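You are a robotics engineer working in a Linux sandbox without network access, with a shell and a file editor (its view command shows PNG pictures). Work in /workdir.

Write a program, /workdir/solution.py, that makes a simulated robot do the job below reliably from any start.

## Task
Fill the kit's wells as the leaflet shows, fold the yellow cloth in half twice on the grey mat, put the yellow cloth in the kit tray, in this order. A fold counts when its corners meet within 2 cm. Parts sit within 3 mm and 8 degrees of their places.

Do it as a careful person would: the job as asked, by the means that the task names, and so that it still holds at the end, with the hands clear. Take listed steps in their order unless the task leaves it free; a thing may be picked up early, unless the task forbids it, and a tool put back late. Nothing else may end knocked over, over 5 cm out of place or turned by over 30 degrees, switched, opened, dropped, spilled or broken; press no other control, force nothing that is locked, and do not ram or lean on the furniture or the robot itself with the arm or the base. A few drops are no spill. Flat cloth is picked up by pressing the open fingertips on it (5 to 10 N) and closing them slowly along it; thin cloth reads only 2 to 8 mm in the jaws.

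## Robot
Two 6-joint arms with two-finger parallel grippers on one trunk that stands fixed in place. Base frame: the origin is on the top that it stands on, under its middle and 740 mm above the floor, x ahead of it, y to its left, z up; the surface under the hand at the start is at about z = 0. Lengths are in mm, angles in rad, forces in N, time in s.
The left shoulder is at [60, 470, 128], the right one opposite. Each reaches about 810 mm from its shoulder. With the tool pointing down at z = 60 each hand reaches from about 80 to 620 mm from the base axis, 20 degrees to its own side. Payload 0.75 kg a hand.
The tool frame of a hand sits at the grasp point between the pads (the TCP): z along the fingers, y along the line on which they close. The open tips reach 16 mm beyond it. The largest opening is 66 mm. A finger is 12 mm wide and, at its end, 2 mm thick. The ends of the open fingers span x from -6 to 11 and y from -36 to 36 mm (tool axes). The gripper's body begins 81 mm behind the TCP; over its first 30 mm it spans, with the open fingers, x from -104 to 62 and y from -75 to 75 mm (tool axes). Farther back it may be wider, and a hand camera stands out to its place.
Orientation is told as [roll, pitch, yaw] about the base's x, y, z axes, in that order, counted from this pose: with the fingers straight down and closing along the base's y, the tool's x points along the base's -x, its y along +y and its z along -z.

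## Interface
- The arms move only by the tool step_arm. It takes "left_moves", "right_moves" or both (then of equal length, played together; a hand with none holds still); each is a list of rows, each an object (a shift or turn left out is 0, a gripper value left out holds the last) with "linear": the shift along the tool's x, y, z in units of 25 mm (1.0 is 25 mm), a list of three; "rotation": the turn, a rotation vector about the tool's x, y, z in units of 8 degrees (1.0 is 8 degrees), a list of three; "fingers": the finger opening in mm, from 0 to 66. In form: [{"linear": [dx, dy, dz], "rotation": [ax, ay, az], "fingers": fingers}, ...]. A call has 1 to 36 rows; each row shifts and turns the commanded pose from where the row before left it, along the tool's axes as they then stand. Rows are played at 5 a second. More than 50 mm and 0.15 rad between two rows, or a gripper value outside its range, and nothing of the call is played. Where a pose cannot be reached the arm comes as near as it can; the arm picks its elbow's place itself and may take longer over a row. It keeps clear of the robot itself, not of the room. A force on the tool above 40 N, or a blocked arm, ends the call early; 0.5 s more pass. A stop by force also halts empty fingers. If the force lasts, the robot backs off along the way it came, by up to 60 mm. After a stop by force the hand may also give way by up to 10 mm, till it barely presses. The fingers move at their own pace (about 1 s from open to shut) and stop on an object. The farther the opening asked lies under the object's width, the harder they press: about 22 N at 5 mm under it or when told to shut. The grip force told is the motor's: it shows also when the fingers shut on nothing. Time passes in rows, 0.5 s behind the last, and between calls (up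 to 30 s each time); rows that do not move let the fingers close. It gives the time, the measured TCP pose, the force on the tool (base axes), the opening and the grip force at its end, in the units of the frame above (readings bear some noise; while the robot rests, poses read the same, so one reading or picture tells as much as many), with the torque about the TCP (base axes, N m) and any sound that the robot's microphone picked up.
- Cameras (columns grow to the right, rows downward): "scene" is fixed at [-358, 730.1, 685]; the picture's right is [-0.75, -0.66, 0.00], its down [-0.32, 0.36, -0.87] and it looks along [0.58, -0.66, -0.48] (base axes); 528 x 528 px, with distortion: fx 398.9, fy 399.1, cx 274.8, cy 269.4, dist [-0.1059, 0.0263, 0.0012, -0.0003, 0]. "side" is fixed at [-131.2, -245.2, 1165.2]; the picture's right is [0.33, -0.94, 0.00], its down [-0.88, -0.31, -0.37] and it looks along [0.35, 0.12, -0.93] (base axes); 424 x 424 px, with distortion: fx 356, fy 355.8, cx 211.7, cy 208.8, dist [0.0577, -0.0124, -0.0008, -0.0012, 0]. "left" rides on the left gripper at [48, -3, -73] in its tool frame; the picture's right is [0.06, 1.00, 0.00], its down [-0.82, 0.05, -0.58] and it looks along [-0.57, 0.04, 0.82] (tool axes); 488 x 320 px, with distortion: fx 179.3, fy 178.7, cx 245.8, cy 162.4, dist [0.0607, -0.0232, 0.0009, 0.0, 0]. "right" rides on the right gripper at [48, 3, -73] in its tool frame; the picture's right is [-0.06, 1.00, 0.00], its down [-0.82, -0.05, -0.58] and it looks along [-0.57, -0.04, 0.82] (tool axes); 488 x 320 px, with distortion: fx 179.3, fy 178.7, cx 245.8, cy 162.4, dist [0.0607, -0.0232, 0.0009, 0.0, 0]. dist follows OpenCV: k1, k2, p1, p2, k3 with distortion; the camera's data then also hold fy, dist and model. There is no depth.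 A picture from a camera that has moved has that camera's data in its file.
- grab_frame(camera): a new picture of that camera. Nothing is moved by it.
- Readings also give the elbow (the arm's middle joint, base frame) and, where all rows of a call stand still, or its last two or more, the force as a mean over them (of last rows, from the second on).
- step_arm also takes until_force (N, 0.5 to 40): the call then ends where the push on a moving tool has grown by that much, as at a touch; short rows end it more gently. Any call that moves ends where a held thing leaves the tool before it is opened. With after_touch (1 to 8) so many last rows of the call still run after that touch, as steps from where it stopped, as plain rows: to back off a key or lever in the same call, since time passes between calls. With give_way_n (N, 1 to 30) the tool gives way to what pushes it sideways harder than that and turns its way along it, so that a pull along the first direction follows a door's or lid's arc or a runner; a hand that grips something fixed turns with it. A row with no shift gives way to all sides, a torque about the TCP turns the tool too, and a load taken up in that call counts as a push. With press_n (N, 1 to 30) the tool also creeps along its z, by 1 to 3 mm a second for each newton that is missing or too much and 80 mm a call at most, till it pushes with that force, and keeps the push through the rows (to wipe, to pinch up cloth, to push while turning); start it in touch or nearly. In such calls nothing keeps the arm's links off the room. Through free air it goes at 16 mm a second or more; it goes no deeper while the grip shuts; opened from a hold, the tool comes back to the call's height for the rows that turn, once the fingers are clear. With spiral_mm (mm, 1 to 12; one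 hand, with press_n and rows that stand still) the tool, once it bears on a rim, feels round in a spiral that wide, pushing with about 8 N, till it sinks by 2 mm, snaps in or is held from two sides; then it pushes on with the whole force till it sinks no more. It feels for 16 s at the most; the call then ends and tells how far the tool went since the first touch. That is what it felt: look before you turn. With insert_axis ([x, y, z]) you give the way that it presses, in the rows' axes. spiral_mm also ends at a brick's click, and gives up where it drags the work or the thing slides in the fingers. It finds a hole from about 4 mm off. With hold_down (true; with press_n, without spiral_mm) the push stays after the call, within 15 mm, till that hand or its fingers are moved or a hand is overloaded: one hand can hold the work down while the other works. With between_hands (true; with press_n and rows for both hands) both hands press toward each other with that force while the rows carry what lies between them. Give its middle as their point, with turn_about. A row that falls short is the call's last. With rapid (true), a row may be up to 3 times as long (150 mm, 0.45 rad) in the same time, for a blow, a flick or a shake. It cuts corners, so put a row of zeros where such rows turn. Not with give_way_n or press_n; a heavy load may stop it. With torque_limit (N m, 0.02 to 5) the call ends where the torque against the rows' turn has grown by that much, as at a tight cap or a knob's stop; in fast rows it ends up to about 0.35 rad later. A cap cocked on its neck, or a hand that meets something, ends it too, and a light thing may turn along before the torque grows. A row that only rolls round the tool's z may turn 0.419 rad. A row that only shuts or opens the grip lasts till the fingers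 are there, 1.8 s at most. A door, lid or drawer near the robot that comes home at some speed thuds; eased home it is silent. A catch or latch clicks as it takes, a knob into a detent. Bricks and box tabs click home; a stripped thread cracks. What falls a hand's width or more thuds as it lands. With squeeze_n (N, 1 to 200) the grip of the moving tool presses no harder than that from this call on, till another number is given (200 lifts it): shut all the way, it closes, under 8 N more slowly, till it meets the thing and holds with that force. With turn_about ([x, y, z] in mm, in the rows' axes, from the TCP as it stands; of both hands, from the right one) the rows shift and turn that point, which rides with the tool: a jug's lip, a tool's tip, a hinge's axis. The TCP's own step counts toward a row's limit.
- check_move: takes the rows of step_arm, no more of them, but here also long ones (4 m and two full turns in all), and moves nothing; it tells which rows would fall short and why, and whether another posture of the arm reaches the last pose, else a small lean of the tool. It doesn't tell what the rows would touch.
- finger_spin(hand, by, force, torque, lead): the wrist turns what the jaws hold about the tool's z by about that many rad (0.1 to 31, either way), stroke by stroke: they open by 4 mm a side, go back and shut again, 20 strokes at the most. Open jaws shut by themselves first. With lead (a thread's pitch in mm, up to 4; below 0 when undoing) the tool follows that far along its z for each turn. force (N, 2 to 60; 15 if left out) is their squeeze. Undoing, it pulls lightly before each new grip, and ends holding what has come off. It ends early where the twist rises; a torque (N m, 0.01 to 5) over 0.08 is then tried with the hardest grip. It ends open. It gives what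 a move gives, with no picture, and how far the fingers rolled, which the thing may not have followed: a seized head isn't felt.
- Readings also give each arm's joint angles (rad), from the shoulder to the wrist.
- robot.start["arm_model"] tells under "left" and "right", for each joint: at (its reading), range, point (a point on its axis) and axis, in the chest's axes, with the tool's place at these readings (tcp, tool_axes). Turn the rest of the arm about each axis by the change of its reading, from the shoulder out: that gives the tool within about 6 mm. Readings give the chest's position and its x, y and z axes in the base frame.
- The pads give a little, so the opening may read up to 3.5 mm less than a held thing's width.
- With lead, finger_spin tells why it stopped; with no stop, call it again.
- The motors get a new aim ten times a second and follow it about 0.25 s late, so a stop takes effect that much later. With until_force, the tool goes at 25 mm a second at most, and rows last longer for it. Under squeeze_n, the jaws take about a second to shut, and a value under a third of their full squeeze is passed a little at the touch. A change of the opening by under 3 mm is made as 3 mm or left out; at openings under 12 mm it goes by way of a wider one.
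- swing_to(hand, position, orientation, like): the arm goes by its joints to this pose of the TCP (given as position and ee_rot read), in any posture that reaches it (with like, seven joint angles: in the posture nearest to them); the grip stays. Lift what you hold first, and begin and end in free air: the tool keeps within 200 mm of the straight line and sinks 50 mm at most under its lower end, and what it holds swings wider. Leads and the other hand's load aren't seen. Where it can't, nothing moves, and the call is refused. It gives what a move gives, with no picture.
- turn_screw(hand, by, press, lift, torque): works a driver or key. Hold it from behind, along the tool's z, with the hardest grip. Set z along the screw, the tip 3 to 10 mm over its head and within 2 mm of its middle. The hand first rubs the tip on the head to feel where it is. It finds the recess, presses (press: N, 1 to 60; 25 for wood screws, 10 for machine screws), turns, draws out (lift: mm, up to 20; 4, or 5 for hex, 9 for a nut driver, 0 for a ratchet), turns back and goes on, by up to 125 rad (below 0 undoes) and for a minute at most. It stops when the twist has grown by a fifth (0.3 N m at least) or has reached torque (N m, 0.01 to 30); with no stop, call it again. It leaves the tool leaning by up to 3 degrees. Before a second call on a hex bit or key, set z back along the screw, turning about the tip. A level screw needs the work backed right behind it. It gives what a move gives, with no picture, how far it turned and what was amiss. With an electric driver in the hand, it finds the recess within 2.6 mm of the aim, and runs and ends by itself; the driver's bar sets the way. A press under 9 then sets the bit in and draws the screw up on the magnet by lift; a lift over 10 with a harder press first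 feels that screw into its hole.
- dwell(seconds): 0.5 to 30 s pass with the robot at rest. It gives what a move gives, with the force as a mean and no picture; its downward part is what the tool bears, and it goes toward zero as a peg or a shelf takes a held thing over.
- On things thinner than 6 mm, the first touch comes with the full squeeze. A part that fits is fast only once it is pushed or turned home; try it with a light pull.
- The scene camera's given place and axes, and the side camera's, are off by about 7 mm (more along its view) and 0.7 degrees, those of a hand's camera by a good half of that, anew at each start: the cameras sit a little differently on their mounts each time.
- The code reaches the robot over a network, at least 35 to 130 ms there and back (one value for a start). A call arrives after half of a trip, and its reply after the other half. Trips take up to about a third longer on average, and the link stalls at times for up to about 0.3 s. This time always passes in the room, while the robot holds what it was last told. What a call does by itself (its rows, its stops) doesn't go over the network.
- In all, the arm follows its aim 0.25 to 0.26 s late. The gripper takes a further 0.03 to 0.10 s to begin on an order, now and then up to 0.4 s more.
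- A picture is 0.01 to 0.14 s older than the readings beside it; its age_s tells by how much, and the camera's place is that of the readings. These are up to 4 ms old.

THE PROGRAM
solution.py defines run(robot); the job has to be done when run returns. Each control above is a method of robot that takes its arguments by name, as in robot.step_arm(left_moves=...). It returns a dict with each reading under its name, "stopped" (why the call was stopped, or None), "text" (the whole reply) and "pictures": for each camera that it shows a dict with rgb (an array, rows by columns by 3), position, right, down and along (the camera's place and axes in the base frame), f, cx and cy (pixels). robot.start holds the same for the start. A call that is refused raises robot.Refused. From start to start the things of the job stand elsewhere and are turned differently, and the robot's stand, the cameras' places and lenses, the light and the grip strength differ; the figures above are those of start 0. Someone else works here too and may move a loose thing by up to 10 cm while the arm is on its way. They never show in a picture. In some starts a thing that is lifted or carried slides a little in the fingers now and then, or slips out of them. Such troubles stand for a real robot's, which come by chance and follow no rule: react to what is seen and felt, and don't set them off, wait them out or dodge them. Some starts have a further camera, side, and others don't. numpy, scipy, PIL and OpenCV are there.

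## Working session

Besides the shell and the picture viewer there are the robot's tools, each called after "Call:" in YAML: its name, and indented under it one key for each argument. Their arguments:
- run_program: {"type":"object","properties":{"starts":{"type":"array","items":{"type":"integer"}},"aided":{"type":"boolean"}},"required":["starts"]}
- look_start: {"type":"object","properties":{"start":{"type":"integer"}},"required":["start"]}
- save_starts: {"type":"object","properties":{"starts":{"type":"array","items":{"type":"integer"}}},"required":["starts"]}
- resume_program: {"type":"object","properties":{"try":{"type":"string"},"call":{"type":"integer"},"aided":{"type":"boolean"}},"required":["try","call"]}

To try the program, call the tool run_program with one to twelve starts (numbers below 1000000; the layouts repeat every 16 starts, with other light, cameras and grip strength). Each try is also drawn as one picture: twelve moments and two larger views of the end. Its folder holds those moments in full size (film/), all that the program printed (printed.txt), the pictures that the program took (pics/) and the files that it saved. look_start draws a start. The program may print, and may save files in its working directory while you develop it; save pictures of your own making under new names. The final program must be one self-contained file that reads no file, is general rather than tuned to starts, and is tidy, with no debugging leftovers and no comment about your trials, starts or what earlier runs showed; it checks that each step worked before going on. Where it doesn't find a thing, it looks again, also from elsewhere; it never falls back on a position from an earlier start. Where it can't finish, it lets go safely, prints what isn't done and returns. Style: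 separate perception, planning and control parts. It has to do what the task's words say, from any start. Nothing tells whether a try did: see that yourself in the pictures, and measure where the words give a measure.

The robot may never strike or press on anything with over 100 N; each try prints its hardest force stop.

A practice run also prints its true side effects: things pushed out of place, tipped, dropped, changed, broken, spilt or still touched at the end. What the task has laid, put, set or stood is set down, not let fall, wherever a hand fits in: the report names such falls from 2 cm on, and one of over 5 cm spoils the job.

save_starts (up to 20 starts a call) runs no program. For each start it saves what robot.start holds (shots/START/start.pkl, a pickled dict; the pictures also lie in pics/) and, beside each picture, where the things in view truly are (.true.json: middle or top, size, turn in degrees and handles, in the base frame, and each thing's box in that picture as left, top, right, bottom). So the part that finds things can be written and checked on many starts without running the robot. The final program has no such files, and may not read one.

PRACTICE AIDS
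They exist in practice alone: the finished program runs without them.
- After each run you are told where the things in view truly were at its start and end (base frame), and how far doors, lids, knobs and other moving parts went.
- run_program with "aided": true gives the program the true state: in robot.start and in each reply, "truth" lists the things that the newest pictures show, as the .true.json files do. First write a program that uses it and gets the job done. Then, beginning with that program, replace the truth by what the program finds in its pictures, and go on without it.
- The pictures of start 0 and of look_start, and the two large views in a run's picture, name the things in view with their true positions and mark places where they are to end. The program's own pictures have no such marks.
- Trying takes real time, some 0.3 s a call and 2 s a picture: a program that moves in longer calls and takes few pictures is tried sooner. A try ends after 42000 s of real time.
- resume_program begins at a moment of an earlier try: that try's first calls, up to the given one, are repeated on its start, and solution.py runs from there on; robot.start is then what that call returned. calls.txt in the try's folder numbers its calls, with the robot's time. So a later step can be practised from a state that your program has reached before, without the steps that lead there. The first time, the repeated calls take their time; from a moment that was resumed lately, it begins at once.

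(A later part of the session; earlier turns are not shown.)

Call:
run_program:
  starts: [199,200,201,202,203,204,205,206,207,208,209,210]
  aided: true

```text
start 199: the program ran to its end; ended at 407 s after 241 calls; force stops 0; side effects: none; picture: runs/044_start199/film.png
truly, at the start (base frame, mm): swab tube middle [296.0, -68.0, 42.0], turned -47.0 degrees; air blower middle [362.0, -46.0, 49.0], turned -31.0 degrees; dust brush middle [352.0, -259.0, 35.0], turned -70.0 degrees; spray bottle middle [447.0, -370.0, 51.0], turned 78.0 degrees; putty jar middle [334.0, -174.0, 23.0], turned 36.0 degrees; yellow cloth middle [201.0, 108.0, 19.0], its own corners [[154.0, 202.0, 27.0], [191.0, 116.0, 1.0], [152.0, 33.0, 15.0], [283.0, 182.0, 1.0]], 31% lying open; grey mat top [272.0, -70.0, 0.0], turned -90.0 degrees; kit tray top [93.0, -220.0, 4.0], turned -90.0 degrees; kit tray middle [125.0, -220.0, 15.0], turned -90.0 degrees; scrap tray middle [237.0, 685.0, 12.0], turned -90.0 degrees; leaflet middle [526.0, -93.0, 133.0], turned -90.0 degrees; leaflet middle [436.0, 860.0, 133.0], turned -90.0 degrees; new charging board middle [107.0, 700.0, 15.0], turned -90.0 degrees; parts board middle [107.0, 700.0, 7.0], turned -90.0 degrees
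truly, at the end (base frame, mm): swab tube middle [225.0, -278.0, 46.0], turned -62.0 degrees; air blower middle [225.0, -230.0, 53.0], turned -30.0 degrees; dust brush middle [352.0, -259.0, 35.0], turned -70.0 degrees; spray bottle middle [447.0, -370.0, 51.0], turned 78.0 degrees; putty jar middle [225.0, -175.0, 27.0], turned 49.0 degrees; yellow cloth middle [207.0, 99.0, 4.0], its own corners [[192.0, 198.0, 7.0], [199.0, 190.0, 1.0], [210.0, 198.0, 1.0], [209.0, 203.0, 6.0]], 28% lying open; grey mat top [272.0, -70.0, 0.0], turned -90.0 degrees; kit tray top [93.0, -220.0, 4.0], turned -90.0 degrees; kit tray middle [125.0, -220.0, 15.0], turned -90.0 degrees; leaflet middle [526.0, -93.0, 133.0], turned -90.0 degrees

start 200: the program ran to its end; ended at 462 s after 274 calls; force stops 0; side effects: none; picture: runs/044_start200/film.png
truly, at the start (base frame, mm): swab tube middle [286.0, -36.0, 42.0], turned 13.0 degrees; air blower middle [366.0, -389.0, 49.0], turned -4.0 degrees; dust brush middle [224.0, -36.0, 35.0], turned 114.0 degrees; spray bottle middle [278.0, -337.0, 51.0], turned 105.0 degrees; putty jar middle [311.0, -190.0, 23.0], turned 74.0 degrees; yellow cloth middle [176.0, 66.0, 20.0], its own corners [[96.0, 117.0, 1.0], [166.0, 70.0, 1.0], [130.0, 17.0, 16.0], [233.0, 173.0, 1.0]], 26% lying open; grey mat top [222.0, -70.0, 0.0], turned -90.0 degrees; kit tray top [43.0, -220.0, 4.0], turned -90.0 degrees; kit tray middle [75.0, -220.0, 15.0], turned -90.0 degrees; scrap tray middle [187.0, 685.0, 12.0], turned -90.0 degrees; leaflet middle [476.0, -70.0, 133.0], turned -90.0 degrees; leaflet middle [386.0, 860.0, 133.0], turned -90.0 degrees
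truly, at the end (base frame, mm): swab tube middle [175.0, -278.0, 46.0], turned 13.0 degrees; air blower middle [366.0, -389.0, 49.0], turned -4.0 degrees; dust brush middle [175.0, -318.0, 39.0], turned 80.0 degrees; spray bottle middle [278.0, -337.0, 51.0], turned 105.0 degrees; putty jar middle [311.0, -190.0, 23.0], turned 74.0 degrees; yellow cloth middle [209.0, 93.0, 4.0], its own corners [[172.0, 189.0, 4.0], [217.0, 186.0, 1.0], [223.0, 192.0, 2.0], [171.0, 190.0, 2.0]], 30% lying open; grey mat top [222.0, -70.0, 0.0], turned -90.0 degrees; kit tray top [43.0, -220.0, 4.0], turned -90.0 degrees; kit tray middle [75.0, -220.0, 15.0], turned -90.0 degrees; leaflet middle [476.0, -70.0, 133.0], turned -90.0 degrees

start 201: the program ran to its end; ended at 378 s after 219 calls; force stops 0; side effects: none; picture: runs/044_start201/film.png
truly, at the start (base frame, mm): swab tube middle [353.0, -131.0, 42.0], turned 37.0 degrees; air blower middle [362.0, -301.0, 49.0], turned -117.0 degrees; dust brush middle [324.0, -407.0, 35.0], turned 98.0 degrees; spray bottle middle [355.0, 51.0, 51.0], turned -41.0 degrees; putty jar middle [282.0, -474.0, 23.0], turned -63.0 degrees; yellow cloth middle [197.0, 106.0, 20.0], its own corners [[131.0, 180.0, 4.0], [184.0, 104.0, 1.0], [154.0, 90.0, 33.0], [279.0, 196.0, 1.0]], 25% lying open; grey mat top [272.0, -70.0, 0.0], turned -90.0 degrees; kit tray top [93.0, -220.0, 4.0], turned -90.0 degrees; scrap tray middle [237.0, 685.0, 12.0], turned -90.0 degrees; kit tray middle [125.0, -220.0, 15.0], turned -90.0 degrees; leaflet middle [511.0, -96.0, 133.0], turned -92.0 degrees; leaflet middle [436.0, 860.0, 133.0], turned -90.0 degrees; new charging board middle [107.0, 700.0, 15.0], turned -90.0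 degrees; parts board middle [107.0, 700.0, 7.0], turned -90.0 degrees
truly, at the end (base frame, mm): swab tube middle [227.0, -278.0, 46.0], turned 36.0 degrees; air blower middle [362.0, -301.0, 49.0], turned -117.0 degrees; dust brush middle [324.0, -407.0, 35.0], turned 98.0 degrees; spray bottle middle [227.0, -122.0, 55.0], turned -41.0 degrees; putty jar middle [282.0, -474.0, 23.0], turned -63.0 degrees; yellow cloth middle [239.0, 94.0, 6.0], its own corners [[203.0, 195.0, 3.0], [202.0, 194.0, 1.0], [330.0, 162.0, 1.0], [330.0, 164.0, 4.0]], 32% lying open; grey mat top [272.0, -70.0, 0.0], turned -90.0 degrees; kit tray top [93.0, -220.0, 4.0], turned -90.0 degrees; kit tray middle [125.0, -220.0, 15.0], turned -90.0 degrees; leaflet middle [511.0, -96.0, 133.0], turned -92.0 degrees

start 202: the program ran to its end; ended at 408 s after 252 calls; force stops 0; side effects: none; picture: runs/044_start202/film.png
truly, at the start (base frame, mm): swab tube middle [300.0, -216.0, 42.0], turned 75.0 degrees; air blower middle [318.0, -405.0, 49.0], turned -74.0 degrees; dust brush middle [353.0, -128.0, 35.0], turned -60.0 degrees; spray bottle middle [329.0, -300.0, 51.0], turned -113.0 degrees; putty jar middle [378.0, -214.0, 23.0], turned -69.0 degrees; yellow cloth middle [139.0, 89.0, 23.0], its own corners [[79.0, 157.0, 14.0], [120.0, 85.0, 1.0], [68.0, 62.0, 7.0], [245.0, 115.0, 1.0]], 23% lying open; grey mat top [272.0, -70.0, 0.0], turned -90.0 degrees; kit tray top [93.0, -220.0, 4.0], turned -90.0 degrees; scrap tray middle [237.0, 685.0, 12.0], turned -90.0 degrees; kit tray middle [125.0, -220.0, 15.0], turned -90.0 degrees; leaflet middle [436.0, 860.0, 133.0], turned -90.0 degrees; new charging board middle [107.0, 700.0, 15.0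], turned -90.0 degrees; parts board middle [107.0, 700.0, 7.0], turned -90.0 degrees
truly, at the end (base frame, mm): swab tube middle [300.0, -216.0, 42.0], turned 75.0 degrees; air blower middle [318.0, -405.0, 49.0], turned -74.0 degrees; dust brush middle [226.0, -319.0, 39.0], turned -57.0 degrees; spray bottle middle [329.0, -300.0, 51.0], turned -113.0 degrees; putty jar middle [378.0, -214.0, 23.0], turned -69.0 degrees; yellow cloth middle [193.0, 187.0, 2.0], its own corners [[56.0, 343.0, 2.0], [41.0, 52.0, 11.0], [323.0, 35.0, 13.0], [351.0, 322.0, 1.0]], 99% lying open; grey mat top [272.0, -70.0, 0.0], turned -90.0 degrees; kit tray top [93.0, -220.0, 4.0], turned -90.0 degrees; kit tray middle [125.0, -220.0, 15.0], turned -90.0 degrees; leaflet middle [533.0, -81.0, 133.0], turned -90.0 degrees

start 203: the program ran to its end; ended at 347 s after 204 calls; force stops 0; side effects: none; picture: runs/044_start203/film.png
truly, at the start (base frame, mm): swab tube middle [303.0, -67.0, 42.0], turned -129.0 degrees; air blower middle [231.0, -413.0, 49.0], turned 85.0 degrees; dust brush middle [389.0, -97.0, 35.0], turned -158.0 degrees; spray bottle middle [405.0, -331.0, 51.0], turned 56.0 degrees; putty jar middle [335.0, -170.0, 23.0], turned 34.0 degrees; yellow cloth middle [151.0, 38.0, 21.0], its own corners [[81.0, 98.0, 5.0], [137.0, 35.0, 1.0], [122.0, 3.0, 45.0], [184.0, 134.0, 1.0]], 23% lying open; grey mat top [272.0, -70.0, 0.0], turned -90.0 degrees; kit tray top [93.0, -220.0, 4.0], turned -90.0 degrees; kit tray middle [125.0, -220.0, 15.0], turned -90.0 degrees; scrap tray middle [237.0, 685.0, 12.0], turned -90.0 degrees; leaflet middle [436.0, 860.0, 133.0], turned -90.0 degrees; leaflet middle [526.0, -70.0, 133.0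], turned -90.0 degrees; parts board middle [107.0, 700.0, 7.0], turned -90.0 degrees
truly, at the end (base frame, mm): swab tube middle [227.0, -278.0, 46.0], turned -144.0 degrees; air blower middle [231.0, -413.0, 49.0], turned 85.0 degrees; dust brush middle [225.0, -320.0, 39.0], turned -159.0 degrees; spray bottle middle [405.0, -331.0, 51.0], turned 56.0 degrees; putty jar middle [227.0, -175.0, 27.0], turned 49.0 degrees; yellow cloth middle [193.0, 101.0, 4.0], its own corners [[147.0, 187.0, 3.0], [174.0, 196.0, 1.0], [188.0, 208.0, 1.0], [152.0, 189.0, 1.0]], 29% lying open; grey mat top [272.0, -70.0, 0.0], turned -90.0 degrees; kit tray top [93.0, -220.0, 4.0], turned -90.0 degrees; kit tray middle [125.0, -220.0, 15.0], turned -90.0 degrees; leaflet middle [526.0, -70.0, 133.0], turned -90.0 degrees

start 204: the program ran to its end; ended at 458 s after 271 calls; force stops 0; side effects: none; picture: runs/044_start204/film.png
truly, at the start (base frame, mm): swab tube middle [353.0, 23.0, 42.0], turned 160.0 degrees; air blower middle [311.0, -51.0, 49.0], turned -8.0 degrees; dust brush middle [331.0, -145.0, 35.0], turned 135.0 degrees; spray bottle middle [376.0, -217.0, 51.0], turned -71.0 degrees; putty jar middle [376.0, -402.0, 23.0], turned -127.0 degrees; yellow cloth middle [113.0, 116.0, 20.0], its own corners [[45.0, 178.0, 4.0], [105.0, 121.0, 1.0], [67.0, 81.0, 35.0], [168.0, 216.0, 1.0]], 27% lying open; grey mat top [272.0, -70.0, 0.0], turned -90.0 degrees; kit tray top [93.0, -220.0, 4.0], turned -90.0 degrees; scrap tray middle [237.0, 685.0, 12.0], turned -90.0 degrees; leaflet middle [528.0, -72.0, 133.0], turned -91.0 degrees; kit tray middle [125.0, -220.0, 15.0], turned -90.0 degrees; leaflet middle [436.0, 860.0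, 133.0], turned -90.0 degrees; new charging board middle [107.0, 700.0, 15.0], turned -90.0 degrees; parts board middle [107.0, 700.0, 7.0], turned -90.0 degrees
truly, at the end (base frame, mm): swab tube middle [225.0, -278.0, 46.0], turned 144.0 degrees; air blower middle [225.0, -230.0, 53.0], turned -8.0 degrees; dust brush middle [226.0, -320.0, 39.0], turned 119.0 degrees; spray bottle middle [376.0, -217.0, 51.0], turned -71.0 degrees; putty jar middle [376.0, -402.0, 23.0], turned -127.0 degrees; yellow cloth middle [184.0, 199.0, 3.0], its own corners [[41.0, 333.0, 1.0], [59.0, 74.0, 2.0], [328.0, 52.0, 1.0], [323.0, 350.0, 1.0]], 92% lying open; grey mat top [272.0, -70.0, 0.0], turned -90.0 degrees; kit tray top [93.0, -220.0, 4.0], turned -90.0 degrees; kit tray middle [125.0, -220.0, 15.0], turned -90.0 degrees; leaflet middle [528.0, -72.0, 133.0], turned -91.0 degrees

start 205: the program ran to its end; ended at 444 s after 248 calls; force stops 0; side effects: none; picture: runs/044_start205/film.png
truly, at the start (base frame, mm): swab tube middle [338.0, 3.0, 42.0], turned 64.0 degrees; air blower middle [360.0, -377.0, 49.0], turned -96.0 degrees; dust brush middle [259.0, -16.0, 35.0], turned 178.0 degrees; spray bottle middle [315.0, -234.0, 51.0], turned -35.0 degrees; putty jar middle [324.0, -312.0, 23.0], turned 71.0 degrees; yellow cloth middle [169.0, 60.0, 20.0], its own corners [[102.0, 128.0, 1.0], [162.0, 65.0, 1.0], [119.0, 28.0, 29.0], [228.0, 160.0, 1.0]], 26% lying open; grey mat top [272.0, -70.0, 0.0], turned -90.0 degrees; kit tray top [93.0, -220.0, 4.0], turned -90.0 degrees; scrap tray middle [237.0, 685.0, 12.0], turned -90.0 degrees; kit tray middle [125.0, -220.0, 15.0], turned -90.0 degrees; leaflet middle [436.0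, 860.0, 133.0], turned -90.0 degrees; leaflet middle [507.0, -87.0, 133.0], turned -94.0 degrees
truly, at the end (base frame, mm): swab tube middle [225.0, -276.0, 46.0], turned 50.0 degrees; air blower middle [360.0, -377.0, 49.0], turned -96.0 degrees; dust brush middle [225.0, -320.0, 39.0], turned 149.0 degrees; spray bottle middle [315.0, -234.0, 51.0], turned -35.0 degrees; putty jar middle [324.0, -312.0, 23.0], turned 71.0 degrees; yellow cloth middle [204.0, 102.0, 4.0], its own corners [[183.0, 193.0, 1.0], [203.0, 204.0, 2.0], [206.0, 206.0, 3.0], [190.0, 195.0, 8.0]], 28% lying open; grey mat top [272.0, -70.0, 0.0], turned -90.0 degrees; kit tray top [93.0, -220.0, 4.0], turned -90.0 degrees; kit tray middle [125.0, -220.0, 15.0], turned -90.0 degrees; leaflet middle [507.0, -87.0, 133.0], turned -94.0 degrees

start 206: the program ran to its end; ended at 398 s after 209 calls; force stops 0; side effects: none; picture: runs/044_start206/film.png
truly, at the start (base frame, mm): swab tube middle [343.0, -132.0, 42.0], turned 14.0 degrees; air blower middle [367.0, -382.0, 49.0], turned 29.0 degrees; dust brush middle [375.0, -299.0, 35.0], turned 90.0 degrees; spray bottle middle [348.0, -453.0, 51.0], turned 174.0 degrees; putty jar middle [326.0, -239.0, 23.0], turned -9.0 degrees; yellow cloth middle [129.0, 65.0, 21.0], its own corners [[45.0, 128.0, 8.0], [110.0, 61.0, 1.0], [87.0, 5.0, 12.0], [231.0, 154.0, 1.0]], 30% lying open; grey mat top [272.0, -70.0, 0.0], turned -90.0 degrees; kit tray top [93.0, -220.0, 4.0], turned -90.0 degrees; leaflet middle [519.0, -31.0, 133.0], turned -90.0 degrees; kit tray middle [125.0, -220.0, 15.0], turned -90.0 degrees
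truly, at the end (base frame, mm): swab tube middle [226.0, -278.0, 46.0], turned 13.0 degrees; air blower middle [367.0, -382.0, 49.0], turned 29.0 degrees; dust brush middle [375.0, -299.0, 35.0], turned 90.0 degrees; spray bottle middle [348.0, -453.0, 51.0], turned 174.0 degrees; putty jar middle [326.0, -239.0, 23.0], turned -9.0 degrees; yellow cloth middle [200.0, 97.0, 4.0], its own corners [[170.0, 190.0, 1.0], [180.0, 194.0, 7.0], [187.0, 192.0, 6.0], [172.0, 191.0, 7.0]], 27% lying open; grey mat top [272.0, -70.0, 0.0], turned -90.0 degrees; kit tray top [93.0, -220.0, 4.0], turned -90.0 degrees; kit tray middle [125.0, -220.0, 15.0], turned -90.0 degrees; leaflet middle [519.0, -31.0, 133.0], turned -90.0 degrees

start 207: the program ran to its end; ended at 356 s after 200 calls; force stops 0; side effects: none; picture: runs/044_start207/film.png
truly, at the start (base frame, mm): swab tube middle [346.0, -3.0, 42.0], turned 165.0 degrees; air blower middle [340.0, -234.0, 49.0], turned 127.0 degrees; dust brush middle [308.0, -105.0, 35.0], turned -108.0 degrees; spray bottle middle [312.0, -342.0, 51.0], turned -37.0 degrees; putty jar middle [285.0, -454.0, 23.0], turned 85.0 degrees; yellow cloth middle [165.0, 88.0, 22.0], its own corners [[72.0, 122.0, 11.0], [151.0, 91.0, 1.0], [164.0, 44.0, 38.0], [205.0, 194.0, 1.0]], 26% lying open; grey mat top [272.0, -70.0, 0.0], turned -90.0 degrees; kit tray top [93.0, -220.0, 4.0], turned -90.0 degrees; scrap tray middle [237.0, 685.0, 12.0], turned -90.0 degrees; kit tray middle [125.0, -220.0, 15.0], turned -90.0 degrees; leaflet middle [532.0, -119.0, 133.0], turned -90.0 degrees; leaflet middle [436.0, 860.0, 133.0], turned -90.0 degrees; new charging board middle [107.0, 700.0, 15.0], turned -90.0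 degrees; parts board middle [107.0, 700.0, 7.0], turned -90.0 degrees
truly, at the end (base frame, mm): swab tube middle [226.0, -277.0, 46.0], turned 149.0 degrees; air blower middle [340.0, -234.0, 49.0], turned 127.0 degrees; dust brush middle [225.0, -320.0, 39.0], turned -123.0 degrees; spray bottle middle [312.0, -342.0, 51.0], turned -37.0 degrees; putty jar middle [285.0, -454.0, 23.0], turned 85.0 degrees; yellow cloth middle [207.0, 95.0, 4.0], its own corners [[189.0, 192.0, 10.0], [193.0, 166.0, 1.0], [208.0, 198.0, 1.0], [208.0, 198.0, 5.0]], 28% lying open; grey mat top [272.0, -70.0, 0.0], turned -90.0 degrees; kit tray top [93.0, -220.0, 4.0], turned -90.0 degrees; kit tray middle [125.0, -220.0, 15.0], turned -90.0 degrees; leaflet middle [532.0, -119.0, 133.0], turned -90.0 degrees

start 208: the program ran to its end; ended at 530 s after 321 calls; force stops 0; side effects: none; picture: runs/044_start208/film.png
truly, at the start (base frame, mm): swab tube middle [387.0, -113.0, 42.0], turned -172.0 degrees; air blower middle [360.0, -43.0, 49.0], turned 151.0 degrees; dust brush middle [282.0, -16.0, 35.0], turned 162.0 degrees; spray bottle middle [383.0, -176.0, 51.0], turned 110.0 degrees; putty jar middle [234.0, -447.0, 23.0], turned 171.0 degrees; yellow cloth middle [123.0, 81.0, 19.0], its own corners [[64.0, 159.0, 2.0], [108.0, 85.0, 1.0], [104.0, -70.0, 18.0], [218.0, 158.0, 1.0]], 34% lying open; grey mat top [272.0, -70.0, 0.0], turned -90.0 degrees; kit tray top [93.0, -220.0, 4.0], turned -90.0 degrees; leaflet middle [526.0, -70.0, 133.0], turned -90.0 degrees; kit tray middle [125.0, -220.0, 15.0], turned -90.0 degrees
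truly, at the end (base frame, mm): swab tube middle [226.0, -278.0, 46.0], turned -157.0 degrees; air blower middle [226.0, -230.0, 53.0], turned 152.0 degrees; dust brush middle [226.0, -319.0, 39.0], turned 132.0 degrees; spray bottle middle [226.0, -121.0, 55.0], turned 123.0 degrees; putty jar middle [234.0, -447.0, 23.0], turned 171.0 degrees; yellow cloth middle [260.0, 87.0, 10.0], its own corners [[234.0, 206.0, 2.0], [197.0, 203.0, 1.0], [244.0, 66.0, 1.0], [361.0, 84.0, 7.0]], 34% lying open; grey mat top [272.0, -70.0, 0.0], turned -90.0 degrees; kit tray top [93.0, -220.0, 4.0], turned -90.0 degrees; kit tray middle [125.0, -220.0, 15.0], turned -90.0 degrees; leaflet middle [526.0, -70.0, 133.0], turned -90.0 degrees

start 209: the program ran to its end; ended at 433 s after 241 calls; force stops 0; side effects: none; picture: runs/044_start209/film.png
truly, at the start (base frame, mm): swab tube middle [222.0, -388.0, 42.0], turned 154.0 degrees; air blower middle [341.0, -320.0, 49.0], turned 7.0 degrees; dust brush middle [396.0, -107.0, 35.0], turned -61.0 degrees; spray bottle middle [252.0, -461.0, 51.0], turned 87.0 degrees; putty jar middle [422.0, -440.0, 23.0], turned -50.0 degrees; yellow cloth middle [159.0, 97.0, 20.0], its own corners [[88.0, 152.0, 15.0], [149.0, 95.0, 1.0], [111.0, 55.0, 19.0], [198.0, 194.0, 2.0]], 26% lying open; grey mat top [272.0, -70.0, 0.0], turned -90.0 degrees; kit tray top [93.0, -220.0, 4.0], turned -90.0 degrees; scrap tray middle [237.0, 685.0, 12.0], turned -90.0 degrees; leaflet middle [436.0, 860.0, 133.0], turned -90.0 degrees; new charging board middle [107.0, 700.0, 15.0], turned -90.0 degrees; parts board middle [107.0, 700.0, 7.0], turned -90.0 degrees; kit tray middle [125.0, -220.0, 15.0], turned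 -90.0 degrees
truly, at the end (base frame, mm): swab tube middle [222.0, -388.0, 42.0], turned 154.0 degrees; air blower middle [341.0, -320.0, 49.0], turned 7.0 degrees; dust brush middle [227.0, -319.0, 39.0], turned -60.0 degrees; spray bottle middle [252.0, -461.0, 51.0], turned 87.0 degrees; putty jar middle [422.0, -440.0, 23.0], turned -50.0 degrees; yellow cloth middle [185.0, 100.0, 4.0], its own corners [[143.0, 195.0, 2.0], [167.0, 183.0, 1.0], [177.0, 197.0, 1.0], [138.0, 195.0, 1.0]], 28% lying open; grey mat top [272.0, -70.0, 0.0], turned -90.0 degrees; kit tray top [93.0, -220.0, 4.0], turned -90.0 degrees; kit tray middle [125.0, -220.0, 15.0], turned -90.0 degrees; leaflet middle [526.0, -70.0, 133.0], turned -90.0 degrees

start 210: the program ran to its end; ended at 419 s after 241 calls; force stops 0; side effects: none; picture: runs/044_start210/film.png
truly, at the start (base frame, mm): swab tube middle [318.0, -190.0, 42.0], turned 9.0 degrees; air blower middle [322.0, -406.0, 49.0], turned 173.0 degrees; dust brush middle [314.0, -60.0, 35.0], turned -148.0 degrees; spray bottle middle [508.0, -360.0, 51.0], turned 13.0 degrees; putty jar middle [343.0, -321.0, 23.0], turned -48.0 degrees; yellow cloth middle [225.0, 87.0, 22.0], its own corners [[141.0, 137.0, 5.0], [207.0, 84.0, 1.0], [187.0, 32.0, 9.0], [271.0, 189.0, 1.0]], 26% lying open; grey mat top [272.0, -70.0, 0.0], turned -90.0 degrees; kit tray top [93.0, -220.0, 4.0], turned -90.0 degrees; kit tray middle [125.0, -220.0, 15.0], turned -90.0 degrees; scrap tray middle [237.0, 685.0, 12.0], turned -90.0 degrees; leaflet middle [436.0, 860.0, 133.0], turned -90.0 degrees
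truly, at the end (base frame, mm): swab tube middle [318.0, -190.0, 42.0], turned 9.0 degrees; air blower middle [322.0, -406.0, 49.0], turned 173.0 degrees; dust brush middle [225.0, -320.0, 39.0], turned -163.0 degrees; spray bottle middle [508.0, -360.0, 51.0], turned 13.0 degrees; putty jar middle [343.0, -321.0, 23.0], turned -48.0 degrees; yellow cloth middle [187.0, 99.0, 4.0], its own corners [[170.0, 196.0, 6.0], [170.0, 185.0, 1.0], [174.0, 198.0, 1.0], [171.0, 201.0, 4.0]], 27% lying open; grey mat top [272.0, -70.0, 0.0], turned -90.0 degrees; kit tray top [93.0, -220.0, 4.0], turned -90.0 degrees; kit tray middle [125.0, -220.0, 15.0], turned -90.0 degrees; leaflet middle [494.0, 34.0, 133.0], turned -93.0 degrees
```

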